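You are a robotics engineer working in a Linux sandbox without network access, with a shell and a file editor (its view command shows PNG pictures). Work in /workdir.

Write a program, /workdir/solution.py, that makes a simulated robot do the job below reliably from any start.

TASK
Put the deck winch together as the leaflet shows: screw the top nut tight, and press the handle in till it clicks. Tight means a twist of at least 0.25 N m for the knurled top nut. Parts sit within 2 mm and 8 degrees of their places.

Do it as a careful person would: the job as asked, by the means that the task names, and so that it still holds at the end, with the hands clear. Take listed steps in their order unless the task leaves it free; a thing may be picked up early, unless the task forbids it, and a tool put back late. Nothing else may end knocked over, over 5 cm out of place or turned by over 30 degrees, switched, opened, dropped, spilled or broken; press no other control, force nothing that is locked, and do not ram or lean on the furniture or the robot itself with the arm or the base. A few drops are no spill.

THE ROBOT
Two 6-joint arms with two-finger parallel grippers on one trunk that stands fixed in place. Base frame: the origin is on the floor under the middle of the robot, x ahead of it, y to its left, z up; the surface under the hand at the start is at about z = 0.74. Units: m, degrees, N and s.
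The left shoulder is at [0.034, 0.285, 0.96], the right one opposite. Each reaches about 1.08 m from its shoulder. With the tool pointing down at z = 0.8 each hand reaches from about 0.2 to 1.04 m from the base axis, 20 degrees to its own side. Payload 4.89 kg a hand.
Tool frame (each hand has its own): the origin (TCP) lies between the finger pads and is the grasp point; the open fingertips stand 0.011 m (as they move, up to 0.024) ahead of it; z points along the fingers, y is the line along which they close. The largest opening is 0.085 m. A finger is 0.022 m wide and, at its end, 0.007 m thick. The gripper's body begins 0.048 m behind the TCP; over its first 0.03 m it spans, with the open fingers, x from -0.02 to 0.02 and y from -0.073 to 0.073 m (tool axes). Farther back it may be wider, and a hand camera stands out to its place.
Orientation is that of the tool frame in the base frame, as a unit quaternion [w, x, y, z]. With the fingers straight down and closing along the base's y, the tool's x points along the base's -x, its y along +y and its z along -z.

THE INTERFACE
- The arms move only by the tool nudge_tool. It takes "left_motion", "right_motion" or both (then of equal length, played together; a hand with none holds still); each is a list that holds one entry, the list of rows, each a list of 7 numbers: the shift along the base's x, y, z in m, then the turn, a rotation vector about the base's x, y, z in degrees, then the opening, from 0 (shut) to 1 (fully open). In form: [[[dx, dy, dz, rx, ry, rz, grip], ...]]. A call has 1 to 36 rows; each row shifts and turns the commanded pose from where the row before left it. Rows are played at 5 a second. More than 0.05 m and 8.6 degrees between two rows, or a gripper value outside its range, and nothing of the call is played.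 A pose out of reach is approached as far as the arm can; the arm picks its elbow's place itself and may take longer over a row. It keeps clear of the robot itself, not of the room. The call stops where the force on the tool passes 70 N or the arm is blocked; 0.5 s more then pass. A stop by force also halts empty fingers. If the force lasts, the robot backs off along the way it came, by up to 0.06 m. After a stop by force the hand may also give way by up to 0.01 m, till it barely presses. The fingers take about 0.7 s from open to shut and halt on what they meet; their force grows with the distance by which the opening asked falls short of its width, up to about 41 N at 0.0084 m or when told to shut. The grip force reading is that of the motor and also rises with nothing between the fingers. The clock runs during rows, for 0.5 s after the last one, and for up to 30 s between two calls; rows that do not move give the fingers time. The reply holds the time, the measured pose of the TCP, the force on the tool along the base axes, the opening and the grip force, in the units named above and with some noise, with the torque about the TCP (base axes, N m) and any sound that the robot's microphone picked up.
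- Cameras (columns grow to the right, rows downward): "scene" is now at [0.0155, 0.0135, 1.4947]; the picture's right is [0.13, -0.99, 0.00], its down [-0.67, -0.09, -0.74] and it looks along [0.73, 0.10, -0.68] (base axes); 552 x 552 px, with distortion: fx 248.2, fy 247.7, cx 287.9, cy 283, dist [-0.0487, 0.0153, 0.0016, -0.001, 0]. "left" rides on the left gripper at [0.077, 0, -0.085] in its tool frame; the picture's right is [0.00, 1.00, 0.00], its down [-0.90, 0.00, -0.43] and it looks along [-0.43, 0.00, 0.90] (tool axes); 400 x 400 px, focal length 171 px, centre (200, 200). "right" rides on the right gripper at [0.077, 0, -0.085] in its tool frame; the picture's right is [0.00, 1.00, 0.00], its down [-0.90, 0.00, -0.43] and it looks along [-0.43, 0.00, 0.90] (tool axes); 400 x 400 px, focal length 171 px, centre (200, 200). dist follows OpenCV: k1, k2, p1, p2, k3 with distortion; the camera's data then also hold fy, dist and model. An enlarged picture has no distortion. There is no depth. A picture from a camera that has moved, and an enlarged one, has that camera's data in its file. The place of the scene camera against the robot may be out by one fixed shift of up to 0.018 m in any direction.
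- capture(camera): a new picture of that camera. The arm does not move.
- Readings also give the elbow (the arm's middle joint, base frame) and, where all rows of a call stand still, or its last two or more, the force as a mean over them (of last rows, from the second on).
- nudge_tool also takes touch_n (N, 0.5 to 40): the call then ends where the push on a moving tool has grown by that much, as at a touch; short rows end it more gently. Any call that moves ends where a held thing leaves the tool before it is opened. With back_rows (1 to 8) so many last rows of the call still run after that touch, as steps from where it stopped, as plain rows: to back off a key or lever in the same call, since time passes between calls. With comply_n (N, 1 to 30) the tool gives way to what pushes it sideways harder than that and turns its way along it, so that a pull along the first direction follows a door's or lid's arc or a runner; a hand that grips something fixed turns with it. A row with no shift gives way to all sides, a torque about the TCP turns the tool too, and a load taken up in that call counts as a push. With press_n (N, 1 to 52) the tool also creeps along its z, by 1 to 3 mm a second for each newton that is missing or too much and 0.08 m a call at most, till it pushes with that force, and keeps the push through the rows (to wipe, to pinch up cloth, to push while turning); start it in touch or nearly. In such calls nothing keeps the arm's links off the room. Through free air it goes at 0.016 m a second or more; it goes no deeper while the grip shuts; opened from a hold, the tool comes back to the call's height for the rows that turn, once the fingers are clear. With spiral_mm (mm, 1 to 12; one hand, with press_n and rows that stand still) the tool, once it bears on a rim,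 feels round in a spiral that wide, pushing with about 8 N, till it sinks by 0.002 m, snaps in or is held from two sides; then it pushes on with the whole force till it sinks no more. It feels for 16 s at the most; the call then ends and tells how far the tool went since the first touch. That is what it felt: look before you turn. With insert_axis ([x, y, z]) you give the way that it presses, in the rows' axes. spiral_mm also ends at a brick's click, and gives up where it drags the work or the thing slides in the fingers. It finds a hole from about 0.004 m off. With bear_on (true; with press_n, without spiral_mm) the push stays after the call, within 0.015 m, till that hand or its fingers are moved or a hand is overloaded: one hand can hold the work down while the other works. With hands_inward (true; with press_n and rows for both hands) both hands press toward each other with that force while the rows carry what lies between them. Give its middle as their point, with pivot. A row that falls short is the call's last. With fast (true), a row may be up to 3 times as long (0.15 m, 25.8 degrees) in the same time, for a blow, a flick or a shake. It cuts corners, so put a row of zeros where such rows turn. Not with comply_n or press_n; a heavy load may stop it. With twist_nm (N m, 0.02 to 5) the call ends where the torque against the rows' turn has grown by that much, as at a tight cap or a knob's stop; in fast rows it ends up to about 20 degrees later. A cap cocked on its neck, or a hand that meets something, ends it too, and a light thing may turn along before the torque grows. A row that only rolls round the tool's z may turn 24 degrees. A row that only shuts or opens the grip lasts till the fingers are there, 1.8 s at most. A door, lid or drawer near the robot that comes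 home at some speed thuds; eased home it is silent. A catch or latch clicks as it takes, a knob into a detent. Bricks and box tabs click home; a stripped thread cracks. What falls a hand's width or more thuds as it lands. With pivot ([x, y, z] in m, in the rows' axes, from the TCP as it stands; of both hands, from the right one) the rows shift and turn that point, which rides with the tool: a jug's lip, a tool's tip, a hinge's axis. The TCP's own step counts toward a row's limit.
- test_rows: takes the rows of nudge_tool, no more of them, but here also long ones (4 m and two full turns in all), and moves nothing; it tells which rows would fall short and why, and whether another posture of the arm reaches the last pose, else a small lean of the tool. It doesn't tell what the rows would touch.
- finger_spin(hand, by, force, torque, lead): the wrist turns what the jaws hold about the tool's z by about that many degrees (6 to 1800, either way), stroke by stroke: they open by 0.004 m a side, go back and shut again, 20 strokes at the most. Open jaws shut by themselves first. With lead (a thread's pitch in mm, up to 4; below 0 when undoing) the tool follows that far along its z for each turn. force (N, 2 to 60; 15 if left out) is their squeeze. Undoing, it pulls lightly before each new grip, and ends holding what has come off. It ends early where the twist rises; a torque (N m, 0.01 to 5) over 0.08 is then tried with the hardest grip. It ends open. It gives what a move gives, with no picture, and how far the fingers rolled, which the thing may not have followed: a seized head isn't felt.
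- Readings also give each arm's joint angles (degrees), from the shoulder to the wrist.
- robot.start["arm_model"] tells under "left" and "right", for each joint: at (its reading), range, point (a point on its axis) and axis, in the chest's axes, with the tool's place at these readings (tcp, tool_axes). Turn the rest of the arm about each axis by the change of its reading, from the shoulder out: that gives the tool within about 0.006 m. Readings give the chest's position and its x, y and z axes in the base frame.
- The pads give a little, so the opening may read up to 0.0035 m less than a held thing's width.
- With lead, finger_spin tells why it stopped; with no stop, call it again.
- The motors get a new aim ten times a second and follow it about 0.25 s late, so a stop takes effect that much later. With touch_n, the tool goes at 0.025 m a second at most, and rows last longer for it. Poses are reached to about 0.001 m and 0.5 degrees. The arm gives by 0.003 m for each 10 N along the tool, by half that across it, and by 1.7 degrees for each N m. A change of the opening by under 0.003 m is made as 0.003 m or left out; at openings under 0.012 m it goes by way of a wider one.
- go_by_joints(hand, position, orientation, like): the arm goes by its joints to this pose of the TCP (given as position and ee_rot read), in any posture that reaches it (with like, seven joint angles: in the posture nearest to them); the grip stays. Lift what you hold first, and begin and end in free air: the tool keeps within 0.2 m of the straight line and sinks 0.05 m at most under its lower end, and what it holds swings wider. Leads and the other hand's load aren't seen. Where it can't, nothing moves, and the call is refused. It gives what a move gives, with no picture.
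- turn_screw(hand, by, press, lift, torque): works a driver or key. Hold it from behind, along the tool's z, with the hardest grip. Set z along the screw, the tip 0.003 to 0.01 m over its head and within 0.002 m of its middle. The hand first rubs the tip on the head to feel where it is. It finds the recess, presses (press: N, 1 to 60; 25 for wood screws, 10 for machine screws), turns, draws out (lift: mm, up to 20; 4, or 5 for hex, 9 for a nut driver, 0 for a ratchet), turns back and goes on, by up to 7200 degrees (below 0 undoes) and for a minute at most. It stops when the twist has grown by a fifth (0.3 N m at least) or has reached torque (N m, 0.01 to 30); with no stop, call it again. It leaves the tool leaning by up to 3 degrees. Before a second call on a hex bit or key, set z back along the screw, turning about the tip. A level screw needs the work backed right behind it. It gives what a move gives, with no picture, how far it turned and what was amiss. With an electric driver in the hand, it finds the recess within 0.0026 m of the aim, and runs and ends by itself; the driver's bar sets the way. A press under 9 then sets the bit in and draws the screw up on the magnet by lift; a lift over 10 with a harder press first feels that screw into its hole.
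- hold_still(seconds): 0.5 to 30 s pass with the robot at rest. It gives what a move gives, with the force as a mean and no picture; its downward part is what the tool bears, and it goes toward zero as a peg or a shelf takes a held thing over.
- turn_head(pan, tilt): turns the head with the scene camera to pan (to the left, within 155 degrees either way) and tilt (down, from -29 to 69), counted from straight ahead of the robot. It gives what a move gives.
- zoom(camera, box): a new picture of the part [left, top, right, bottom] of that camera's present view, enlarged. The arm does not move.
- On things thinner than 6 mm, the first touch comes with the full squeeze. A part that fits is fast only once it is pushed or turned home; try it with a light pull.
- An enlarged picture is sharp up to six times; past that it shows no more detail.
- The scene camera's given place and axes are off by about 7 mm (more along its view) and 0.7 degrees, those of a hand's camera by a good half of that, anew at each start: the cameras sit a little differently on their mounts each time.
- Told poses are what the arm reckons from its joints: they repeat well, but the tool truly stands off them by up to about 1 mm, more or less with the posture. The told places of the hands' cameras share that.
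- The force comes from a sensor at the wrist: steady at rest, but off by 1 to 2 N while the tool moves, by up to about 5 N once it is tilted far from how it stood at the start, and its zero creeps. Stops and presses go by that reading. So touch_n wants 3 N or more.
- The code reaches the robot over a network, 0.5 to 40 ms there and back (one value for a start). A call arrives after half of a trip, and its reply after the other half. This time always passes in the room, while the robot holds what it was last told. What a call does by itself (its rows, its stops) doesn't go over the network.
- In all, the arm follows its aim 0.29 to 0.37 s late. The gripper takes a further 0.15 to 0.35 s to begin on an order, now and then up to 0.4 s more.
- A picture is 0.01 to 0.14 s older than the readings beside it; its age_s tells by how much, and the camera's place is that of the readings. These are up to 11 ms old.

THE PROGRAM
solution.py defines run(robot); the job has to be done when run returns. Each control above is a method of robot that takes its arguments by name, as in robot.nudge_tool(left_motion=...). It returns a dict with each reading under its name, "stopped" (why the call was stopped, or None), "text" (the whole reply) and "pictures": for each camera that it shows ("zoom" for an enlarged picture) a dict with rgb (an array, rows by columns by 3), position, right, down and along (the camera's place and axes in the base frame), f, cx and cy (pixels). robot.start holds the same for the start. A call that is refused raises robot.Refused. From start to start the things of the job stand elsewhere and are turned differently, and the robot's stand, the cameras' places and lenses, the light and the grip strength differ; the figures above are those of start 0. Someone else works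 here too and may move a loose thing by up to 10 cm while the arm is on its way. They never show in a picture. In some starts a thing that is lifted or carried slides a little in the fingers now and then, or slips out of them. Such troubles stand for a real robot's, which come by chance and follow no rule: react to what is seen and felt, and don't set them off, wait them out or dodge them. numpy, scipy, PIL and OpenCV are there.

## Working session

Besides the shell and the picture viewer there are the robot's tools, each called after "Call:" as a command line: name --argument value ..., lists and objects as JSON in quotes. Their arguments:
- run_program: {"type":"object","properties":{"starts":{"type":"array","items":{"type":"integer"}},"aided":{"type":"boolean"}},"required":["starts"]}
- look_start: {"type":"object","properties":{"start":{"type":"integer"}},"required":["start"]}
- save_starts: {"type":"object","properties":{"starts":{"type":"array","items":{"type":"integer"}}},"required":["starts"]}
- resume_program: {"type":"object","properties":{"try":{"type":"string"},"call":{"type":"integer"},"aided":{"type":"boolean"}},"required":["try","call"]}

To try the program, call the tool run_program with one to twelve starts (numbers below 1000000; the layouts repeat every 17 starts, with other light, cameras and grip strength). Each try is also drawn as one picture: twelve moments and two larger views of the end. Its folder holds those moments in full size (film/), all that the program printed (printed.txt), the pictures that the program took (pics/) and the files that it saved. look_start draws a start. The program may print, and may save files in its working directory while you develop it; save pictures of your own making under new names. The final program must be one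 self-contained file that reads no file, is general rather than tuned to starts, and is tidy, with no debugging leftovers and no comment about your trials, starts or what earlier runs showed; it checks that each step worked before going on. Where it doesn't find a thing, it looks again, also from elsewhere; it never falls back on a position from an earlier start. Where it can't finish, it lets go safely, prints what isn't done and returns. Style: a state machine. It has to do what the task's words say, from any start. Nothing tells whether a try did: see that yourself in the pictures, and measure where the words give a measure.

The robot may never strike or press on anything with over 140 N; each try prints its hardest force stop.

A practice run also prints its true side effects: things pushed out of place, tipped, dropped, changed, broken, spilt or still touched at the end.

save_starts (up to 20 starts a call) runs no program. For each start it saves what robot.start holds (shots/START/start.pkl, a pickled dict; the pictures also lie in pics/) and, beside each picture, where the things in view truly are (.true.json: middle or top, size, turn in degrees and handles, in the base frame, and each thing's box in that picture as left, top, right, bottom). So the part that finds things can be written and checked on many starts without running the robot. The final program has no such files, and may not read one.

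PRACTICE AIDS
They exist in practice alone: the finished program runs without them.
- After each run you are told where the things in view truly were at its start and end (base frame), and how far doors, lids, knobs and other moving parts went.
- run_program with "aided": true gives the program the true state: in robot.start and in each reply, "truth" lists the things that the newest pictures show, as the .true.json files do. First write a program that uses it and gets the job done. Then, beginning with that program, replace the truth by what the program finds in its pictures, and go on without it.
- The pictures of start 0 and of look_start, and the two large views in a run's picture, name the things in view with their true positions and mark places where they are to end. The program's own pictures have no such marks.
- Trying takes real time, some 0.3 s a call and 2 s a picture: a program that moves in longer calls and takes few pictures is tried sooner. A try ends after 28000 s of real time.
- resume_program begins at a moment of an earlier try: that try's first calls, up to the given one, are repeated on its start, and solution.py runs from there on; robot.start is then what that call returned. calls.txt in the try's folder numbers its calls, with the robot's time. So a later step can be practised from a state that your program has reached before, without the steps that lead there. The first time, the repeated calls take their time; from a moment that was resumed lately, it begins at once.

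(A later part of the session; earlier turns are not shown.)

```bash
cd /workdir && cat src/b_shapes.py src/a_geometry.py; cat x/dev.py x/chaos.py x/s.sh
```

```text
# ---------------------------------------------------------------- models of the things

def lathe(profile, at=(0, 0), sides=48):
    """Rings of a turned solid; the (radius, height) profile runs outward, up and inward."""
    angles = np.linspace(0, 2 * np.pi, sides, endpoint=False)
    return np.array([np.c_[at[0] + radius * np.cos(angles), at[1] + radius * np.sin(angles),
                           np.full(sides, height)] for radius, height in profile])


def tube(inner, outer, top, foot=0, at=(0, 0)):
    return lathe([(inner, foot), (outer, foot), (outer, top), (inner, top), (inner, foot)], at)


def prism(outline, foot, top, hole=None):
    """Rings of an anticlockwise outline drawn upward, with or without a hole through it."""
    outline = np.array(outline, float)
    core = np.broadcast_to(outline.mean(0), outline.shape) if hole is None else hole
    levels = [(core, foot), (outline, foot), (outline, top), (core, top), (core, foot)]
    return np.array([np.c_[ring, np.full(len(ring), height)] for ring, height in levels])


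def block(x0, x1, y0, y1, foot, top):
    return prism([(x0, y0), (x1, y0), (x1, y1), (x0, y1)], foot, top)


def slab(outline, x0, x1):
    """A (y, z) outline drawn out along x."""
    return prism(outline, x0, x1)[..., [2, 0, 1]]


def mirrored(lower_half):
    return np.array(lower_half + [(x, -y) for x, y in reversed(lower_half)], float)


def toothed(count, root, tip, bore, top):
    angles = np.radians((np.arange(count)[:, None] * 360 / count + [-8.6, -3.6, 3.6, 8.6]).ravel())
    spokes = np.c_[np.cos(angles), np.sin(angles)]
    return prism(spokes * np.tile([root, tip, tip, root], count)[:, None], 0, top, spokes * bore)


class Shape:
    """A solid made of coloured stacks of rings, sampled every so many mm over its faces and along its edges.

    It looks the same again after a turn by its period. It is spotted by its first piece, which shows in the cue's colour.
    """

    def __init__(self, name, spacing, period, *pieces, cue=None):
        self.name, self.spacing, self.period, self.cue = name, spacing * MM, period, cue or pieces[0][0]
        faces, edges, colours = [], [], []
        for colour, rings in pieces:
            ahead = np.roll(rings, -1, 1)
            quads = np.stack([rings[:-1], ahead[:-1], ahead[1:], rings[1:]], 2) * MM
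            normals = unit(np.cross(quads[:, :, 2] - quads[:, :, 0], quads[:, :, 3] - quads[:, :, 1]))
            faces.append(self._face_samples(quads, normals))
            edges.append(self._edge_samples(quads, normals))
            colours += [colour] * len(faces[-1])
        self.points, self.normals = np.concatenate(faces).transpose(1, 0, 2)
        self.edge_points, self.edge_steps, *self.edge_sides = np.concatenate(edges).transpose(1, 0, 2)
        self.sharp = (self.edge_sides[0] * self.edge_sides[1]).sum(1) < 0.8
        self.colours = np.array(colours)
        self.low, self.high = self.edge_points.min(0), self.edge_points.max(0)
        self.middle, self.size = (self.low + self.high) / 2, length(self.high - self.low)

    def _fractions(self, span):
        count = max(1, int(np.ceil(span / self.spacing)))
        return (np.arange(count) + 0.5) / count

    def _face_samples(self, quads, normals):
        samples = []
        for (a, b, c, d), normal in zip(quads.reshape(-1, 4, 3), normals.reshape(-1, 3)):
            if length(normal) > 0.5:
                across = self._fractions(1.5 * max(length(b - a), length(c - d)))[:, None, None]
                along = self._fractions(1.5 * max(length(d - a), length(c - b)))[None, :, None]
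                near, far = a + across * (b - a), d + across * (c - d)
                points = (near + along * (far - near)).reshape(-1, 3)
                samples.append(np.stack([points, np.broadcast_to(normal, points.shape)], 1))
        samples = np.concatenate(samples)
        cells = np.c_[np.floor(samples[:, 0] / self.spacing), np.round(samples[:, 1])]
        return samples[np.sort(np.unique(cells, axis=0, return_index=True)[1])]

    def _edge_samples(self, quads, normals):
        samples = []
        for corner, neighbours in (1, np.roll(normals, 1, 0)), (3, np.roll(normals, 1, 1)):
            for quad, one, other in zip(quads.reshape(-1, 4, 3), normals.reshape(-1, 3), neighbours.reshape(-1, 3)):
                span = quad[corner] - quad[0]
                if length(span) > 1e-6 and length(np.cross(one, other)) > 0.02:
                    fractions = self._fractions(length(span))
                    samples += [(quad[0] + part * span, span / len(fractions), one, other) for part in fractions]
        return np.array(samples)


PAWL_OUTLINE = mirrored([(-4.5, -1.9), (-1.9, -4.5), (1.9, -4.5), (13, -1.2)])
PAWL_TAPER = 16.5
POCKET = carry(turn(-90 * Z), prism(mirrored([(-8, -3.3), (-3.3, -8), (2.4, -8), (16.5, -3.8)]), 24, 32,
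                                    mirrored([(-5, -2.1), (-2.1, -5), (2, -5), (13.5, -1.6)]))) + 33 * X
SCREWS = np.array([(x, y, 15) for x in (-62, 62) for y in (-62, 62)]) * MM
CRANK = 155
ROUND = 0

BOSSES_AND_POCKETS = [('brass', piece * [side, side, 1]) for piece in (tube(5.7, 10.5, 34, 24, (0, 32)), POCKET) for side in (1, -1)]
SEATS = Shape('seats', 1, 180, *BOSSES_AND_POCKETS)
BASE = Shape('base', 2, 180,
             ('brass', lathe([(57, 14), (57, 22), (55, 24), (16.5, 24), (16.5, 50), (12, 50), (12, 111), (9.7, 112),
                              (9.7, 132.5), (9, 133.5), (6.8, 133.5), (6.8, 116), (0, 116), (0, 14), (57, 14)])),
             *BOSSES_AND_POCKETS, ('brown', block(-75, 75, -75, 75, 0, 14)),
             *[('steel', lathe([(0, 14), (5.4, 14), (0, 15.5), (0, 14)], screw[:2] / MM, 16)) for screw in SCREWS])
BOARD = Shape('parts board', 3, 360,
              ('wood', block(-95, 95, -85, 85, 0, 12)),
              ('wood', lathe([(0, 12), (16, 12), (16, 21), (11.5, 21), (11.5, 26), (0, 26), (0, 12)], (-52, 48))),
              ('wood', lathe([(0, 12), (20, 12), (20, 21), (9, 21), (9, 26), (0, 26), (0, 12)], (40, 45))))
REST = Shape('handle rest', 3, 360,
             ('wood', block(-100, -50, -25, 25, 0, 23)), ('wood', block(-50, 60, -25, 25, 0, 6)),
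             ('wood', block(60, 100, -25, 25, 0, 28)))
LEAFLET = Shape('leaflet', 8, 360,
                ('paper', block(-210, 210, -96, 96, 0, 2)),
                ('paper', slab([(-96, 2), (-92, 2), (58, 263), (54, 265)], -210, 210)),
                *[('paper', slab([(81, 2), (85, 2), (24, 200), (20, 200)], x - 2, x + 2)) for x in (-126, 126)])

AXLE = Shape('gear axle', 1, ROUND,
             ('steel', lathe([(0, 0), (3.9, 0), (5, 1.1), (5, 26.9), (3.9, 28), (0, 28), (0, 0)])))
GEAR = Shape('gear', 1, 30, ('gold', toothed(12, 11.7, 14.4, 5.3, 14)))
PAWL = Shape('pawl', 1, 360, ('steel', prism(PAWL_OUTLINE, 0, 20)))
WASHER = Shape('thrust washer', 1.5, ROUND, ('white', tube(12.5, 21.2, 5)))
BEARING = Shape('roller bearing', 1.5, ROUND,
                ('dark', lathe([(12.5, 3), (12.5, 0), (18, 0), (18, 3)])),
                ('dark', lathe([(18, 19), (18, 22), (12.5, 22), (12.5, 19)])),
                ('steel', lathe([(18, 3), (18, 19)])), ('steel', lathe([(12.5, 19), (12.5, 3)])), cue='black')
SPACER = Shape('bearing spacer', 1.5, ROUND, ('red', tube(12.5, 17, 12)))
DRUM = Shape('drum', 2.5, ROUND,
             ('steel', lathe([(49, 0), (53, 0), (53, 27), (48, 35), (28, 49), (26, 53), (26, 70), (30, 78), (30, 87),
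                              (29, 88), (18.5, 88), (18.5, 30), (49, 29), (49, 0)])))
RING = Shape('top ring', 1.5, ROUND, ('black', tube(10.4, 29, 8)))
NUT = Shape('top nut', 1.5, ROUND, ('gold', tube(10.2, 19.5, 12)))
HANDLE = Shape('handle', 2, 360,
               ('red', lathe([(0, 36), (11.3, 36), (13.3, 70), (13, 98.5), (9, 103), (0, 103), (0, 36)], (CRANK, 0))),
               ('steel', lathe([(0, 0), (5, 0), (6.1, 1.2), (6.1, 17.5), (15, 17.5), (15, 36), (11, 39), (0, 39), (0, 0)])),
               ('steel', prism(mirrored([(10, -11), (CRANK - 8, -8.5)]), 23, 35)),
               ('steel', tube(0, 12, 36, 22, (CRANK, 0))))


@dataclass(eq=False)
class Body:
    """A thing at a place, and how well the pictures bear that out."""
    shape: Shape
    frame: np.ndarray
    score: float = 0.0

    @cached_property
    def points(self):
        return carry(self.frame, self.shape.points)

    @property
    def middle(self):
        return carry(self.frame, self.shape.middle)

    @property
    def axis(self):
        return self.frame[:3, 2]

    def moved(self, motion):
        return Body(self.shape, motion @ self.frame, self.score)

    def turned_over(self):
        return Body(self.shape, self.frame @ turn_about(self.shape.middle, 180 * X), self.score)


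def apart(one, other):
    """By how many metres and degrees two poses of a part differ, leaving aside turns that do not show."""
    swivel = abs(wrap(heading(one.frame[:3, 0] @ other.frame[:3, :3]))) if one.shape.period == 360 else 0
    return length(one.middle - other.middle), max(angle(one.axis, other.axis), swivel)


def close_to(one, other, metres, degrees):
    return all(np.less(apart(one, other), (metres, degrees)))

"""Puts the deck winch together, part by part, in the order of its leaflet.

Every thing on the bench has a small 3-D model. The models are fitted to the pictures to
find the things, and the same models keep the arms clear of them. A state machine at the
end of the file fetches each part, seats it and looks whether it sits.
Units: m, degrees and N; the outlines of the models are written in mm.
"""
import contextlib
import heapq
import itertools
from dataclasses import dataclass
from functools import cache, cached_property

import cv2
import numpy as np
from scipy.optimize import least_squares
from scipy.spatial import KDTree
from scipy.spatial.transform import Rotation

MM = 0.001
X, Y, Z = np.eye(3)
TABLE = 0.74


# ---------------------------------------------------------------- poses

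def pose(rotation=np.eye(3), position=(0, 0, 0)):
    matrix = np.eye(4)
    matrix[:3, :3], matrix[:3, 3] = rotation, position
    return matrix


def shift(vector):
    return pose(position=vector)


def turn(vector):
    """The pose that turns by a rotation vector in degrees."""
    return pose(cv2.Rodrigues(np.radians(np.asarray(vector, float)))[0])


def turn_about(point, vector):
    return shift(point) @ turn(vector) @ shift(-np.asarray(point))


def turn_between(first, second):
    """The rotation vector (degrees, base axes) that takes one pose's axes to another's."""
    return Rotation.from_matrix(second[:3, :3] @ first[:3, :3].T).as_rotvec(degrees=True)


def inverse(frame):
    return pose(frame[:3, :3].T, -frame[:3, 3] @ frame[:3, :3])


def carry(frame, points):
    """Points given in a frame, told in the frame's parent."""
    return np.asarray(points) @ frame[:3, :3].T + frame[:3, 3]


def within(frame, points):
    """Points given in a frame's parent, told in the frame."""
    return (np.asarray(points) - frame[:3, 3]) @ frame[:3, :3]


def length(vectors):
    return np.linalg.norm(vectors, axis=-1)


def unit(vectors):
    return vectors / np.maximum(length(vectors), 1e-12)[..., None]


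def angle(first, second):
    return np.degrees(np.arccos(np.clip(unit(first) @ unit(second), -1, 1)))


def heading(vector):
    return np.degrees(np.arctan2(vector[1], vector[0]))


def wrap(degrees, period=360):
    return (degrees + period / 2) % period - period / 2


def ramp(values, zero, one):
    return np.clip((values - zero) / (one - zero), 0, 1)


def _wrap(cls,name,after=None,before=None):
    f=getattr(cls,name,None)
    if not f: return
    def g(self,*a,**k):
        if before: before(self,*a,**k)
        r=f(self,*a,**k)
        if after: after(self,r,*a,**k)
        return r
    g.__name__=name; setattr(cls,name,g)
import builtins,traceback
def print(*a):
    with open('log.txt','a') as f: builtins.print(*a,file=f)
LIMIT=2400; T0=time.time(); JOB=[None]; STATE=['']; SNAP={}; FITS=[]; SEEN={}
def _tr(b):
    T=[t for t in (JOB[0].robot.truth or []) if NAMES.get(t['name']) is b.shape]
    if not T: return ''
    t=min(T,key=lambda t:length(t['centre']-b.middle)); return 'err %s tt %d'%(((b.middle-t['centre'])/MM).round(1),t['tilt'])
def _b(b): return 'None' if not b else '%s %.2f %s yaw %.0f tilt %.0f'%(b.shape.name,b.score,(b.middle/MM).round(1),heading(b.frame[:3,0]),angle(b.axis,Z))
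def _pack(B): return [(b.shape.name,b.frame,b.score) for b in B if b]
def _state(name):
    def f(s):
        STATE[0]=name; print('[%d t%.0f r%.0f c%.0f] %s %s'%(s.robot.n,max(a.reply['t'] for a in s.bench.arms),time.time()-T0,time.process_time(),name,s.steps[0].shape.name if s.steps else ''))
        if name in('locate','search'):
            b=s.bench; SNAP[s.robot.n]=dict(state=name,n=len(s.steps),base=b.base.frame,lists=[_pack(x) for x in(b.furniture,b.loose,b.fitted,b.mirages)],last=s.last_place,df=(b.doubt,b.floor),
                arms=[dict(mount=a.mount,joint_errors=a.joint_errors,stand=a.stand,bench_tint=a.bench_tint,opening=a.opening,aim=a.aim,reply={k:v for k,v in a.reply.items() if k not in('pictures','truth','arm_model')}) for a in b.arms])
        if name=='approach': t=s.transfer; print('   plan',t.arm.name,'pick lean %.0f put lean %.0f'%(angle(t.pick.tool[:3,2],-Z),angle(t.put.tool[:3,2],-Z)),'w %.1f cost %.2f %.2f %.2f goal %.1f'%(t.grasp.width/MM,t.grasp.cost,t.pick.cost,t.put.cost,t.goal.cost),_b(t.goal.body) if t.goal.cost else '')
    return f
for _n in 'find_base calibrate search locate approach grasp carry gauge set_down insert inspect screw_nut unscrew_nut swing_handle press_handle make_room recover put_aside finish'.split():
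    _wrap(Assembly,_n,before=_state(_n))
def _photo(s,v,*a,**k):
    LOG.append(dict(tag='%s#%d'%(STATE[0],s.robot.n),rgb=cv2.imencode('.png',v.rgb)[1].ravel(),f=v.focal,c=v.centre,frame=v.frame,told=v.told,arm=s.name,w=s.width,screens=v.screens,tint=v.bench_tint,cw=v.colour_weight,bodies=[],known=_pack(JOB[0].bench.bodies()),truth=s.robot.truth,held=_pack([s.held] if s.load else []))); v.log=LOG[-1]
_wrap(Arm,'photograph',_photo)
def _study(s,r,p):
    print('   study',_b(r),_tr(r or p))
    for l in LOG[SEEN['n']:]: l['bodies']=_pack([r or p])
_wrap(Bench,'study',_study,lambda *a:SEEN.update(n=len(LOG)))
def _lu(s,r,arm):
    b=best_of(FITS[-2:]); print('   load',r,'%.2f %s'%(b.score,diff(b.moved(inverse(arm.tool)),arm.load)),'nominal',_tr(arm.held)); LOG[-1]['bodies']=_pack([b])
_wrap(Bench,'load_unmoved',_lu)
def _gl(s,r,arm):
    print('   gauged %.2f %s'%(r.score,diff(r,arm.load)),_tr(r.moved(arm.tool)))
    for l in LOG[-4:]:
        if l['tag'].startswith('gauge'): l['bodies']=_pack([r.moved(arm.tool)])
_wrap(Bench,'gauge_load',_gl)
def _se(s,r,*a):
    for b in s.furniture+s.loose:
        if not hasattr(b,'said'): b.said=1; print('   known',_b(b),getattr(b,'tr',''))
_wrap(Bench,'search',_se)
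def _sv(s,r):
    for l,b in zip(LOG[-len(s.furniture):],s.furniture): l['bodies']=_pack([b]); l['tag']='survey'
    print('   survey',['%.2f'%b.score for b in FITS[-4:]])
_wrap(Bench,'survey',_sv)
_wrap(Bench,'overview',lambda s,r,*a:print('   overview',[_b(b) for b in s.bodies()]))
_wrap(Bench,'calibrate',lambda s,r,S:print('   cal',r,len(S),(s.base.frame[:3,3]/MM).round(1),'%.2f'%heading(s.base.frame[:3,0]),*[np.r_[(a.mount-MOUNT)[:3,3]/MM,a.stand[2,3]/MM] for a in s.arms]))
def _order(s,r,c,**k):
    if STATE[0] in('grasp','insert','screw_nut','unscrew_nut','press_handle','set_down','swing_handle','make_room') and len(k)>1 or r['stopped'] or 'heard' in r['text']:
        t=JOB[0].transfer; st=t and (t.pick if STATE[0]=='grasp' else t.put)
        rep(s,' '.join('%s=%s'%(a[:6],b) for a,b in k.items() if 'motion' not in a and a not in('insert_axis','hand')),st.tool if st else None)
_wrap(Arm,'order',_order)
_wrap(Arm,'follow',lambda s,r,T,**k:r and 'short' in r and rep(s,'SHORT %s'%s.joints.round(),T[-1]))
_refine=refine
def refine(*a):
    r=_refine(*a); FITS.append(r); del FITS[:-4]; return r
_take=take_stock
def take_stock(w,V,k):
    r=_take(w,V,k)
    for b in r: b.tr=_tr(b)
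    if len(V)==1 and hasattr(V[0],'log') and STATE[0]=='search':
        V[0].log['bodies']=_pack(r); V[0].log['tag']+=' '+w[0].name; V[0].log['wanted']=[x.name for x in w]
    return r
def _sits(s,r):
    b=best_of(FITS[-3:] if s.shape is GEAR else FITS[-1:]); LOG[-1]['bodies']=_pack([b]); print('   sits',r,'%.2f'%b.score,diff(b,s.seat.body),_tr(s.seat.body))
_wrap(Assembly,'sits',_sits)
def run(robot):
    robot=Spy(robot)
    if RESUME:
        import base64,zlib
        R=pickle.loads(zlib.decompress(base64.b64decode(RESUME))); robot.n=R['call']
        robot.start={**R['arms'][0]['reply'],'pictures':{h:dict(rgb=np.zeros((400,400,3),np.uint8),f=171.4,cx=200,cy=200) for h in('left','right')}}
    job=JOB[0]=Assembly(robot)
    if RESUME:
        b=job.bench; SH={s.name:s for s in NAMES.values()}
        b.base=Body(BASE,R['base']); b.furniture,b.loose,b.fitted,b.mirages=[[Body(SH[n],f,s) for n,f,s in x] for x in R['lists']]; b.doubt,b.floor=R['df']
        for a,d in zip(b.arms,R['arms']): a.__dict__.update(d)
        job.steps=STEPS[-R['n']:]; job.last_place=R['last']; job.find_base=getattr(job,R['state'])
    if ONLY:
        f=job.locate
        def first():
            job.steps=[STEPS[i] for i in ONLY if i>=0]; job.locate=f; return f if job.steps else None
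        job.locate=first
    try: job.run()
    except Exception: print(traceback.format_exc()); builtins.print(traceback.format_exc()[-600:])
    finally: save(); pickle.dump(SNAP,open('snap.pkl','wb')); builtins.print('left',len(job.steps))

LIMIT=3600; DONE=set(); _carry=Assembly.carry
def _chaos(self):
    k=14-len(self.steps); arm=self.arm
    rng=np.random.default_rng([k,int(self.bench.arms[0].mount[0,3]*1e7)%9973])
    if k in CHAOS and k not in DONE:
        DONE.add(k)
        if rng.random()<CHAOS[k]:
            c=self.bench.clutter(arm)
            for _ in range(60):
                xy=(self.part.middle+rng.random()*(self.seat.body.middle-self.part.middle))[:2]+rng.normal(0,.03,2)
                tool=sight_line(rng.uniform(0,360),rng.choice([-1,1])*rng.uniform(50,65)); h=arm.load.moved(tool)
                if angle(h.axis,Z)<48: continue
                tool=shift(np.r_[xy-h.middle[:2],TABLE+rng.uniform(.03,.07)-h.points[:,2].min()])@tool; j=solve(tool,arm.side)
                if in_limits(j) and arm.gap(j,c)>.022 and arm.route(tool,c):
                    self.bench.go(arm,tool); print('   CHAOS',arm.load.shape.name,(arm.held.middle/MM).round())
                    load,arm.load=arm.load,None; arm.set_opening(arm.width+.015); arm.play([STILL]*10); arm.load=load
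                    raise Trouble('thrown')
    return _carry(self)
Assembly.carry=_chaos
_locate=Assembly.locate
def _flip(self):
    b=self.bench
    if self.shape is NUT and 'flip' not in DONE and b.lying(NUT) and int(b.arms[0].mount[0,3]*1e7)%100<FLIP*100:
        DONE.add('flip'); p=b.lying(NUT)[0]; b.loose[b.loose.index(p)]=p.turned_over(); print('   CHAOS flip')
    return _locate(self)
Assembly.locate=_flip
#!/bin/bash
# short view of a log
grep -v "touch_\|\] \(grasp\|carry\|inspect\|approach\|insert\|recover\)\|is in place\|overview" runs/$1/log.txt | cut -c1-${2:-170}
```

```bash
cd /workdir && cat src/d_reach.py; cat x/rec.py x/pl.py x/why.py x/mc.py x/ed.py
```

```text
# ---------------------------------------------------------------- reach and clearance

WIDEST = 0.085
TRUNK = np.linspace([0.08, 0, 0.8], [0.08, 0, 1.5], 8)
JOINT_LIMITS = np.array([(-100, 100), (-60, 100), (7, 150), (-40, 190), (35, 145), (-168, 168)]).T


def links(joints, side):
    """The frames of the elbow, the first and the last wrist joint, and the tool."""
    pan, lift, bend, pitch, sway, roll = joints
    elbow = shift([0.06, 0.42 * side, 0.96]) @ turn(-side * pan * Z) @ turn(lift * Y) @ shift(0.425 * Z)
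    wrist = elbow @ turn(bend * Y) @ shift(0.392 * Z) @ turn(-pitch * Y)
    flange = wrist @ shift([0.1, -0.134 * side, 0]) @ turn(side * (sway - 90) * X) @ turn(side * roll * Z)
    return elbow, wrist, flange, flange @ turn(180 * Y) @ shift(0.242 * Z)


def solve(tool, side):
    """The joint angles that bring the tool to a pose; out of reach, the elbow comes out straight."""
    x, y, z = carry(tool, -0.242 * Z) - [0.06, 0.42 * side, 0.96]
    out = np.sqrt(max(x * x + y * y - 0.134 ** 2, 0))
    pan = heading([x, y]) + heading([out, 0.134 * side])
    hand = turn(-pan * Z)[:3, :3] @ tool[:3, :3] * [-1, 1, -1]
    dip = np.arctan2(hand[0, 2], hand[2, 2])
    out, z = out - 0.1 * np.cos(dip), z + 0.1 * np.sin(dip)
    bend = np.arccos(np.clip((out * out + z * z - 0.425 ** 2 - 0.392 ** 2) / (2 * 0.425 * 0.392), -1, 1))
    lift = np.arctan2(out, z) - np.arctan2(0.392 * np.sin(bend), 0.425 + 0.392 * np.cos(bend))
    sway, roll = np.arcsin(np.clip(-hand[1, 2], -1, 1)), np.arctan2(hand[1, 0], hand[1, 1])
    return np.degrees([-side * np.radians(pan), lift, bend, lift + bend - dip, np.pi / 2 + side * sway, side * roll])


def in_limits(joints):
    return bool(((joints > JOINT_LIMITS[0]) & (joints < JOINT_LIMITS[1])).all())


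def strain(joints):
    """How awkward a posture is."""
    if not in_limits(joints):
        return np.inf
    return abs(joints[5]) / 500 + abs(joints[4] - 90) / 150 + 0.7 * ramp(joints[2], 35, 7)


def fingertip(opening):
    """How far the fingertips stand ahead of the TCP."""
    return np.sqrt(0.05715 ** 2 - (opening / 2 - 0.0064) ** 2) - 0.03345


def hand_boxes(opening):
    """The hand as boxes in the tool frame, each given by its low and its high corner."""
    half, tip = opening / 2 / MM, fingertip(opening) / MM
    finger = [(-11, 11, half, half + 7.5, tip - 38, tip), (-12, 12, half, half + 13.5, tip - 45, tip - 6),
              (-18, 18, half, half + 31, tip - 62, tip - 39), (-20, 20, 0.6 * half + 1.5, max(half + 31, 69), -95, tip - 55)]
    boxes = finger + [(x0, x1, -y1, -y0, z0, z1) for x0, x1, y0, y1, z0, z1 in finger] + [
        (-20, 20, -42, 42, -100, -48), (-38, 38, -38, 38, -170, -98), (-57, -30, -15, 15, -120, -80),
        (65, 101, -16, 16, -116, -80), (38, 75, -16, 16, -126, -100)]
    return np.array(boxes).reshape(-1, 3, 2).transpose(0, 2, 1) * MM


def skeleton(joints, side):
    """Points along the forearm and the wrist, whose skin lies some 0.05 m from them."""
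    elbow, wrist, flange, tool = links(joints, side)
    bones = [(elbow[:3, 3], wrist[:3, 3]), carry(wrist, [0.02 * side * Y, -0.134 * side * Y]),
             (carry(wrist, [-0.01, -0.134 * side, 0]), flange[:3, 3]), carry(tool, [-0.265 * Z, -0.19 * Z])]
    return np.concatenate([np.linspace(*bone, count) for bone, count in zip(bones, (9, 5, 4, 3))])


class Clutter:
    """The things that an arm has to keep clear of, how far off their places may be, and how low the hand may go."""

    def __init__(self, bodies, other_arm, doubt=0.0, floor=TABLE):
        points = np.concatenate([body.points for body in bodies] + [[9 * Z]])
        self.points = points[points[:, 2] > floor + 0.5 * MM]
        self.tree, self.other_arm = KDTree(self.points), KDTree(np.r_[other_arm, TRUNK])
        self.base = next((body for body in bodies if body.shape is BASE), None)
        self.doubt, self.floor, self.horizon = doubt, floor, 0.03 + doubt

    def distance(self, points, radius=0.0):
        return self.tree.query(points, distance_upper_bound=self.horizon + radius)[0].min() - radius - self.doubt

    def hand_height(self, tool, opening):
        return tool[2, 3] + (hand_boxes(opening) * tool[2, :3]).min(1).sum(1).min() - self.floor

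    def hand_gap(self, tool, opening):
        near = within(tool, self.points[self.tree.query_ball_point(carry(tool, -0.07 * Z), 0.115 + self.horizon)])
        near = np.ascontiguousarray(near.T, np.float32)
        return min(np.maximum(low[:, None] - near, near - high[:, None]).max(0).min(initial=self.horizon)
                   for low, high in np.float32(hand_boxes(opening))) - self.doubt

    def arm_gap(self, joints, side):
        bones, tool = skeleton(joints, side), links(joints, side)[-1]
        extremes = np.r_[bones, carry(tool, [(0, 0, 0), (0.06, 0, -0.1), (0, 0.03, -0.06), (0, -0.03, -0.06)])]
        fence = np.maximum(inside_mat(extremes, self.base), extremes[:, 2] - TABLE - 0.25).min() if self.base else 1
        return min(self.distance(bones, 0.05), fence + 0.01, self.other_arm.query(extremes)[0].min() - 0.14)

    def body_gap(self, body):
        points = body.points[::len(body.points) // 400 + 1]
        return min(self.distance(points), points[:, 2].min() - self.floor)



import pickle,time
np.set_printoptions(precision=2,suppress=True,linewidth=200)
NAMES={'gear axle':AXLE,'winch gear':GEAR,'winch pawl':PAWL,'thrust washer':WASHER,'roller bearing':BEARING,'bearing spacer':SPACER,'winch drum':DRUM,'top ring':RING,'knurled top nut':NUT,'winch handle':HANDLE,'winch parts board':BOARD,'handle rest':REST,'leaflet':LEAFLET}
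def tbody(t):
    s=NAMES[t['name']]; return Body(s,shift(t['centre'])@turn(t['yaw']*Z)@shift(-s.middle))
class Spy:
    def __init__(s,r): s._r=r; s.start=r.start; s.Refused=r.Refused; s.truth=r.start.get('truth'); s.n=0
    def __getattr__(s,k):
        def f(**a):
            o=getattr(s._r,k)(**a); s.n+=1
            if o.get('truth'): s.truth=o['truth']
            if 'left the tool' in (o.get('stopped') or ''): print('   DROP',s.n,o['stopped'][:40],o['left_position'],o['right_position'],o['left_gripper_width'],o['right_gripper_width'])
            if time.time()-T0>LIMIT: raise RuntimeError('watchdog')
            return o
        return f
LOG=[]
def rec(tag,v,*bodies):
    LOG.append(dict(tag=tag,rgb=v.rgb,f=v.focal,c=v.centre,frame=v.frame,screens=v.screens,tint=v.bench_tint,bodies=[(b.shape.name,b.frame,b.score) for b in bodies]))
def save(): pickle.dump(LOG,open('log.pkl','wb'))
def rep(arm,tag,ref=None):
    l=arm.reply; extra=[x for x in l['text'].split('\n') if x and not x.startswith(('left','right','chest','head','t:'))]
    d=arm.tool[:3,3]/MM if ref is None else np.r_[(arm.tool[:3,3]-ref[:3,3])/MM,turn_between(ref,arm.tool)]
    print('  ',arm.robot.n,tag,d,'F',arm.read('wrist_force'),'M',arm.read('moment'),'w %.1f'%(arm.width/MM),arm.read('grip_force'),[x.replace('the force on the tool changed by as much as was asked','TOUCH').split('; the commanded')[0] for x in extra] or '')
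def diff(a,b): return np.r_[(a.middle-b.middle)/MM,turn_between(b.frame,a.frame)]
# offline bench from a snapshot
__name__='x'
exec(open('/workdir/x/lv.py').read())
class Fake:
    class Refused(Exception): pass
def job_from(run,call=None):
    S=pickle.load(open(f'runs/{run}/snap.pkl','rb')); R=S[call] if call else [x for x in S.values() if x['state']=='locate'][0]
    r=Fake(); r.start={**R['arms'][0]['reply'],'pictures':{h:dict(rgb=np.zeros((400,400,3),np.uint8),f=171.4,cx=200,cy=200) for h in('left','right')}}
    job=Assembly(r); b=job.bench
    b.base=Body(BASE,R['base']); b.furniture,b.loose,b.fitted,b.mirages=[[Body(SH[n],f,s) for n,f,s in x] for x in R['lists']]; b.doubt,b.floor=R['df']
    for a,d in zip(b.arms,R['arms']): a.__dict__.update(d)
    job.steps=STEPS[-R['n']:]; return job
def show(t): return 'NONE' if not t else '%s pick %.0f put %.0f w %.1f cost %.2f %.2f %.2f goal %.1f'%(t.arm.name,angle(t.pick.tool[:3,2],-Z),angle(t.put.tool[:3,2],-Z),t.grasp.width/MM,t.grasp.cost,t.pick.cost,t.put.cost,t.goal.cost)
def chain(job,part,seat):
    out=[]
    for _ in range(5):
        t0=time.time(); t=plan(job.bench,part,seat); out.append(show(t)+' %.0fs'%(time.time()-t0)+(' SEAT' if t and t.goal.entry else ''))
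        if not t or t.goal.entry: break
        if part in job.bench.loose: job.bench.loose.remove(part)
        part=t.goal.body
    return ' | '.join(out)
# why a pick fails
from collections import Counter
def why(job,part,grasps=None):
    b=job.bench
    for arm in b.arms:
        c=b.clutter(arm,part); n=Counter(); best=[]
        for g in grasps or GRASPS[part.shape]:
            for l in likenesses(part.shape):
                tool=part.frame@l@g.frame
                if tool[2,2]>=-.4: continue
                L=[shift(h*Z)@tool for h in np.linspace(0,.05,4)]; J=[solve(t,arm.side) for t in L]
                hg=min(c.hand_gap(t,g.width+.005) for t in L)
                r='limits' if not all(map(in_limits,J)) else 'floor' if c.hand_height(tool,g.width)<.0004 else 'arm' if min(c.arm_gap(j,arm.side) for j in J)<.012 else 'hand' if hg<.0007 else 'ok'
                n[r]+=1
                if r in('hand','ok'): best.append((round(float(hg)/MM,1),round(g.width/MM,1),round(angle(tool[:3,2],-Z)),round(heading(tool[:3,0])),round(g.cost,2)))
        print(arm.name,dict(n),sorted(best)[::-1][:6])
def at_step(run,k,call=None):
    job=job_from(run,call); b=job.bench
    while len(job.steps)>14-k:
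        P=b.lying(job.shape)
        if P: b.loose.remove(P[0])
        b.fitted.append(job.seat.body); job.steps.pop(0)
    return job
# Monte-Carlo planner coverage for dropped parts: python x/mc.py seed n steps...
exec(open('/workdir/x/pl.py').read()); exec(open('/workdir/x/why.py').read())
RUNS=['015_start%d'%s for s in (5,8,12,13,15,16)]+['014_start%d'%s for s in (0,3,7,10,11)]
def case(seed,k,lying):
    rng=np.random.default_rng([seed,k]); run=RUNS[rng.integers(len(RUNS))]
    job=at_step(run,k); b=job.bench; p=b.lying(job.shape)[0]; b.loose.remove(p); s=p.shape
    T=KDTree(np.concatenate([x.points for x in b.bodies()]))
    for _ in range(500):
        xy=(p.middle+rng.random()*(job.seat.body.middle-p.middle))[:2]+rng.normal(0,.04,2)
        att=turn(rng.uniform(0,360)*Z)
        if lying: att=att@(PAWL_ON_FLANK if s is PAWL else turn(111*X) if s is DRUM else turn(90*X)@turn(15*Z))
        q=Body(s,att); q=q.moved(shift(np.r_[xy,0]-np.r_[q.middle[:2],q.points[:,2].min()]))
        lv=levels(np.r_[xy,TABLE],.003,b.bodies()).max(); q=rightside_up(q.moved(shift(lv*Z)))
        up=q.points[q.points[:,2]>lv+.003]
        inside=any((length(x.points[:,:2]-xy)<.003).any() and x.points[length(x.points[:,:2]-xy)<.003,2].max()>lv+.002 for x in b.bodies())
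        if T.query(up)[0].min()>.0017 and not inside: b.loose.insert(0,q); return run,job,q,lv
if sys.argv[0].endswith('mc.py'):
  for a in sys.argv[3:]:
    k=int(a.rstrip('L')); bad=0; n=int(sys.argv[2]); hops=[]
    for seed in range(int(sys.argv[1]),int(sys.argv[1])+n):
        run,job,q,lv=case(seed,k,a[-1]=='L'); c=chain(job,q,job.seat); last=c.split('|')[-1]
        if 'NONE' in c or plan_removed(c) if 0 else 'NONE' in c:
            ob=obstacle(job.bench,q)
            bad+=not ob; print('  ',a,seed,run[4:],((q.middle-job.bench.base.frame[:3,3])/MM).round(),'axis %.0f'%heading(q.axis),ob and ob.shape.name,c[-60:],flush=True)
        else: hops.append(c.count('|')+1 if 'SEAT' in last else -c.count('|')-1)
    print(a,q.shape.name,'bad',bad,'of',n,'hops',dict(Counter(hops)),flush=True)
def sub(f,a,b,cnt=1):
    s=open(f).read(); assert a in s,(f,a); open(f,'w').write(s.replace(a,b,cnt))
def between(f,a,b,new):
    s=open(f).read(); i=s.index(a); j=s.index(b,i) if b else len(s); open(f,'w').write(s[:i]+new+s[j:])
A,B,C,W,D,E,F,G,H=['src/'+n+'.py' for n in 'a_geometry b_shapes c_vision c_wfind d_reach e_arm f_bench g_plan h_job'.split()]
```

```bash
cd /workdir && cat src/c_vision.py
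```

```text
# ---------------------------------------------------------------- pictures

# Colours as soft ranges of (lightness, warmth, greenness), each counted from the bench top's.
ANY, NEUTRAL = (-9, -8, 8, 9), (-0.11, -0.06, 0.03, 0.08)
COLOURS = {'dark': ((-9, -8, -0.3, 0), (-0.2, -0.1, 0.45, 0.6), NEUTRAL),
           'black': ((-9, -8, -0.45, -0.2), (0, 0.1, 0.33, 0.45), NEUTRAL),
           'steel': ((-0.65, -0.4, 8, 9), (0.06, 0.13, 0.32, 0.45), NEUTRAL),
           'white': ((-0.15, 0.1, 8, 9), (0.13, 0.2, 0.42, 0.5), NEUTRAL),
           'paper': ((-0.9, -0.55, 8, 9), (0.13, 0.2, 0.42, 0.5), NEUTRAL),
           'wood': (ANY, (0.4, 0.48, 0.7, 0.8), (-0.06, -0.02, 0.05, 0.09)),
           'brown': (ANY, (0.5, 0.68, 1.05, 1.2), (-0.12, -0.07, 0.02, 0.05)),
           'brass': (ANY, (0.7, 0.85, 8, 9), (0, 0.03, 0.11, 0.15)),
           'gold': (ANY, (0.45, 0.7, 8, 9), (0.06, 0.11, 8, 9)),
           'red': (ANY, (0.45, 0.7, 8, 9), (-9, -8, -0.17, -0.1))}
CHANNELS = np.float32([[1 / 3, 1 / 3, 1 / 3], [1, 0, -1], [-0.5, 1, -0.5]])


def sample(image, pixels):
    pixels = np.asarray(pixels, np.float32)
    return cv2.remap(image, pixels[..., 0], pixels[..., 1], cv2.INTER_LINEAR)


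def spread_out(weights, count):
    """Indices of about so many items, evenly spaced by weight."""
    total = np.cumsum(weights)
    return np.searchsorted(total, (np.arange(count) + 0.5) / count * total[-1]) if len(total) else np.zeros(0, int)


class View:
    """A picture and the pose of the camera that took it."""

    def __init__(self, rgb, focal, centre, frame, screens=()):
        self.rgb, self.focal, self.centre, self.frame = rgb, focal, np.array(centre, float), frame
        self.screens = screens
        self.width = len(rgb)
        self.bench_tint, self.colour_weight, self.height_doubt = np.zeros(3, np.float32), 0.8, 0
        self._colours, self._depths, self._shrunk = {}, {}, {}

    @property
    def eye(self):
        return self.frame[:3, 3]

    def project(self, points):
        local = within(self.frame, points)
        depth = np.maximum(local[..., 2], MM)
        return self.focal * local[..., :2] / depth[..., None] + self.centre, depth

    def ray(self, pixels):
        slopes = (np.asarray(pixels) - self.centre) / self.focal
        return np.concatenate([slopes, np.ones_like(slopes[..., :1])], -1) @ self.frame[:3, :3].T

    def at_height(self, pixels, height):
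        ray = self.ray(pixels)
        return self.eye + ray * (height - self.eye[2]) / ray[..., 2:]

    def pixels_per_metre(self, point):
        return self.focal / self.project(point)[1]

    def holds(self, pixels, border=2):
        return ((pixels > border) & (pixels < self.width - 1 - border)).all(-1)

    def shrunk(self, body, pixels):
        """The picture made so small that a body spans about so many pixels."""
        width = 20 * round(self.width * pixels / (body.shape.size * self.pixels_per_metre(body.middle)) / 20)
        if not 30 < width < 0.8 * self.width:
            return self
        if width not in self._shrunk:
            scale = width / self.width
            small = View(cv2.resize(self.rgb, (width, width), interpolation=cv2.INTER_AREA), self.focal * scale,
                         (self.centre + 0.5) * scale - 0.5, self.frame, self.screens)
            small.bench_tint, small.colour_weight = self.bench_tint, self.colour_weight
            self._shrunk[width] = small
        return self._shrunk[width]

    @cached_property
    def tint(self):
        return cv2.GaussianBlur(np.log(self.rgb.astype(np.float32) + 20) @ CHANNELS.T, (0, 0), 0.9)

    def balance(self, known=None):
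        """Takes the bench top's tint, which is the commonest bluish one, as the zero of all colours."""
        tints = self.tint[::4, ::4].reshape(-1, 3)
        if known is None:
            warmth = np.sort(tints[:, 1])[:len(tints) // 2]
            window = len(warmth) // 3
            commonest = warmth[np.argmin(warmth[window:] - warmth[:-window]) + window // 2]
            known = np.median(tints[abs(tints[:, 1] - commonest) < 0.03], 0)
        self.bench_tint = known
        return known

    def colour(self, name):
        """How well each pixel agrees with a named colour, from 0 to 1."""
        if name not in self._colours:
            relative = (self.tint - self.bench_tint).transpose(2, 0, 1)
            self._colours[name] = np.prod([np.minimum(ramp(channel, a, b), ramp(channel, d, c))
                                           for channel, (a, b, c, d) in zip(relative, COLOURS[name])], 0)
        return self._colours[name]

    @cached_property
    def gradients(self):
        """Each pixel's edge energy, and the same resolved along twice the edge's angle."""
        weighted = self.tint * np.float32([1, 1.6, 1.6])
        across, down = (cv2.Sobel(weighted, -1, *order, scale=1 / 8) for order in ((1, 0), (0, 1)))
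        return np.dstack([(across ** 2 + down ** 2).sum(2), (across ** 2 - down ** 2).sum(2), 2 * (across * down).sum(2)])

    @cached_property
    def faint(self):
        """The energy below which an edge counts for little."""
        return 0.018 ** 2 + 6 * float(np.percentile(self.gradients[::3, ::3, 0], 30))

    @cached_property
    def grain(self):
        return self.gradients[..., 1:] / (self.gradients[..., :1] + self.faint)

    @cached_property
    def soft_grain(self):
        return cv2.GaussianBlur(self.grain, (0, 0), 1.2)

    def depth_map(self, body):
        """Coarse depths of a body's near side: the map, its corner and the size of a cell."""
        pixels, depth = self.project(body.points)
        cell = max(1.0, 1.5 * body.shape.spacing * self.focal / max(depth.min(), 0.05))
        pixels = np.clip(pixels, -2 * cell, self.width + 2 * cell)
        corner = pixels.min(0) - 2 * cell
        cells = ((pixels - corner) / cell).astype(int)
        depths = np.full(cells.max(0) + 3, 9, np.float32)
        np.minimum.at(depths.reshape(-1), cells[:, 0] * depths.shape[1] + cells[:, 1], depth.astype(np.float32))
        return cv2.dilate(depths, cv2.getStructuringElement(cv2.MORPH_CROSS, (3, 3))), corner, cell

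    def visible(self, points, own=None, others=()):
        """Which points are in the picture and hidden by neither a body nor the hand."""
        pixels, depth = self.project(points)
        seen = self.holds(pixels)
        for body in others:
            if body not in self._depths:
                self._depths[body] = self.depth_map(body) if self.holds(self.project(body.points[::9])[0]).any() else None
        maps = [(self._depths[body], body) for body in others if self._depths[body]]
        for (depths, corner, cell), body in maps + ([(self.depth_map(own), own)] if own else []):
            cells = np.clip(((pixels - corner) / cell).astype(int), 0, np.array(depths.shape) - 1)
            seen &= depth < depths[cells[:, 0], cells[:, 1]] + 2 * body.shape.spacing
        for frame, low, high in self.screens:
            eye = within(frame, self.eye)
            bounds = (np.array([low, high])[:, None] - eye) / (within(frame, points) - eye + 1e-9)
            seen &= bounds.min(0).max(1) > np.minimum(bounds.max(0).min(1), 1)
        return seen


class Outline:
    """What a body would show in a view: points on its edges and on its faces."""

    def __init__(self, body, view, others=(), count=160):
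        shape, eye = body.shape, within(body.frame, view.eye)
        one, other = (((eye - shape.edge_points) * side).sum(1) > 0 for side in shape.edge_sides)
        edges = np.flatnonzero((one != other) | (one & shape.sharp))
        shown = length(np.cross(shape.edge_steps[edges], unit(eye - shape.edge_points[edges])))
        edges = edges[spread_out(shown, count)]
        facing = (unit(eye - shape.points) * shape.normals).sum(1)
        skyward = ramp(shape.normals @ body.frame[2, :3], -0.02, 0.6)
        faces = spread_out(np.maximum(facing, 0) * np.where(shape.colours == 'steel', skyward + 1e-3, 1), count // 2)

        points = carry(body.frame, np.r_[shape.edge_points[edges], shape.points[faces]])
        seen = view.visible(points, body, others)
        edges, faces = edges[seen[:len(edges)]], faces[seen[len(edges):]]
        self.view, self.share = view, seen[-(count // 2):].mean()
        self.points, face_points = np.split(points[seen], [len(edges)])
        self.pixels, self.face_pixels = view.project(self.points)[0], view.project(face_points)[0]
        self.face_colours = shape.colours[faces]
        along = unit(view.project(self.points + shape.edge_steps[edges] @ body.frame[:3, :3].T)[0] - self.pixels)
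        self.normals = along[:, ::-1] * [1, -1]
        self.doubled = np.c_[self.normals[:, 0] ** 2 - self.normals[:, 1] ** 2, 2 * self.normals.prod(1)]

    @property
    def usable(self):
        return len(self.points) >= 8 and len(self.face_pixels) >= 4

    def agreement(self, shifts=np.zeros((1, 2)), soft=False):
        """How well the edges and the colours match the picture, for each shift in pixels."""
        if not self.usable:
            return np.zeros((2, len(shifts)))
        grain = sample(self.view.soft_grain if soft else self.view.grain, self.pixels[:, None] + shifts)
        colours = [sample(self.view.colour(name), self.face_pixels[self.face_colours == name][:, None] + shifts)
                   for name in set(self.face_colours)]
        return np.array([(grain * self.doubled[:, None]).sum(2).mean(0), np.concatenate(colours).mean(0)])

    def score(self, shifts=np.zeros((1, 2)), soft=False):
        edges, colours = self.agreement(shifts, soft)
        return (edges + 0.15) * (1 - self.view.colour_weight * (1 - colours)) * ramp(self.share, 0, 0.4)

    def matches(self, reach):
        """For each edge point, the nearest good edge of the picture within so many pixels, and a weight."""
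        steps = np.arange(-np.ceil(reach) - 1, np.ceil(reach) + 2)
        lines = self.pixels[:, None] + steps[:, None] * self.normals[:, None]
        aside = self.normals[:, None, ::-1] * [1.5, -1.5]
        energy = np.mean([sample(self.view.gradients, lines + side * aside) for side in (-1, 0, 1)], 0)
        aligned = (energy[..., 1:] * self.doubled[:, None]).sum(2)
        height = np.sqrt(np.maximum(energy[..., 0] + aligned, 0))
        before, here, after = height[:, :-2], height[:, 1:-1], height[:, 2:]
        quality = np.maximum(aligned / (energy[..., 0] + 2 * self.view.faint), 0)[:, 1:-1]
        quality *= (here >= before) & (here > after)
        best = np.arange(len(lines)), (quality * np.exp(-(steps[1:-1] / reach) ** 2)).argmax(1)
        offsets = steps[1:-1][best[1]] + ((after - before) / np.maximum(2 * (2 * here - before - after), 1e-9))[best].clip(-1, 1)
        return self.pixels + offsets[:, None] * self.normals, quality[best]


def rate(body, views, others=()):
    """The body with its score over the views that show it."""
    outlines = [Outline(body, view, others) for view in views]
    weights = [outline.share + 0.15 for outline in outlines]
    return Body(body.shape, body.frame, float(np.average([outline.score()[0] for outline in outlines], weights=weights)))


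def freedom(shifts, turns, axes=np.eye(4)):
    """The ways in which a fit may move a body: so many mm along and degrees about three axes."""
    return np.kron(np.eye(2), axes[:3, :3]) * np.r_[np.array(shifts) * MM, np.radians(turns)]


ON_THE_LEVEL = freedom((20, 20, 0), (0, 0, 30))
ANY_WAY = freedom((20, 20, 10), (20, 20, 20))


def fit(body, views, ways, others=(), reaches=(5, 4, 3, 2, 2)):
    """Moves a body till its edges lie on those of the pictures."""
    pivot, start, amounts = body.middle, body, np.zeros(6)
    for reach in reaches:
        outlines = [outline for view in views if (outline := Outline(body, view, others, 240)).usable]
        found = [(outline, within(body.frame, outline.points), *outline.matches(reach)) for outline in outlines]
        for slack in reach, reach / 2, reach / 3:
            stiffness, pull = 8 * np.eye(6), -8 * amounts
            for outline, local, targets, weights in found:
                view, points = outline.view, carry(body.frame, local)
                pixels, depth = view.project(points)
                gaps = ((targets - pixels) * outline.normals).sum(1)
                outward = ((pixels - view.centre) * outline.normals).sum(1)
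                slopes = np.c_[view.focal * outline.normals, -outward] / depth[:, None] @ view.frame[:3, :3].T
                rows = np.c_[slopes, np.cross(points - body.middle, slopes)] @ ways
                weighted = rows.T * (weights / (1 + (gaps / slack) ** 2))
                stiffness += weighted @ rows
                pull += weighted @ gaps
            amounts = amounts + np.linalg.solve(stiffness, pull)
            motion = ways @ amounts
            body = start.moved(shift(motion[:3]) @ turn_about(pivot, np.degrees(motion[3:])))
    return rate(body, views, others)


def slide(body, view, reach, others=()):
    """The body at its best place within a level distance, keeping its attitude."""
    span = min(reach * view.pixels_per_metre(body.middle), 90)
    steps = np.arange(-np.ceil(span / 1.5), np.ceil(span / 1.5) + 1) * 1.5
    shifts = np.stack(np.meshgrid(steps, steps), -1).reshape(-1, 2)
    scores = Outline(body, view, others, 90).score(shifts, soft=True)
    place = view.at_height(view.project(body.middle)[0] + shifts[scores.argmax()], body.middle[2])
    return Body(body.shape, shift(place - body.middle) @ body.frame, float(scores.max()))


def best_of(bodies, count=None):
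    ranked = sorted(bodies, key=lambda body: -body.score)
    return ranked[:count] if count else ranked[0]
```

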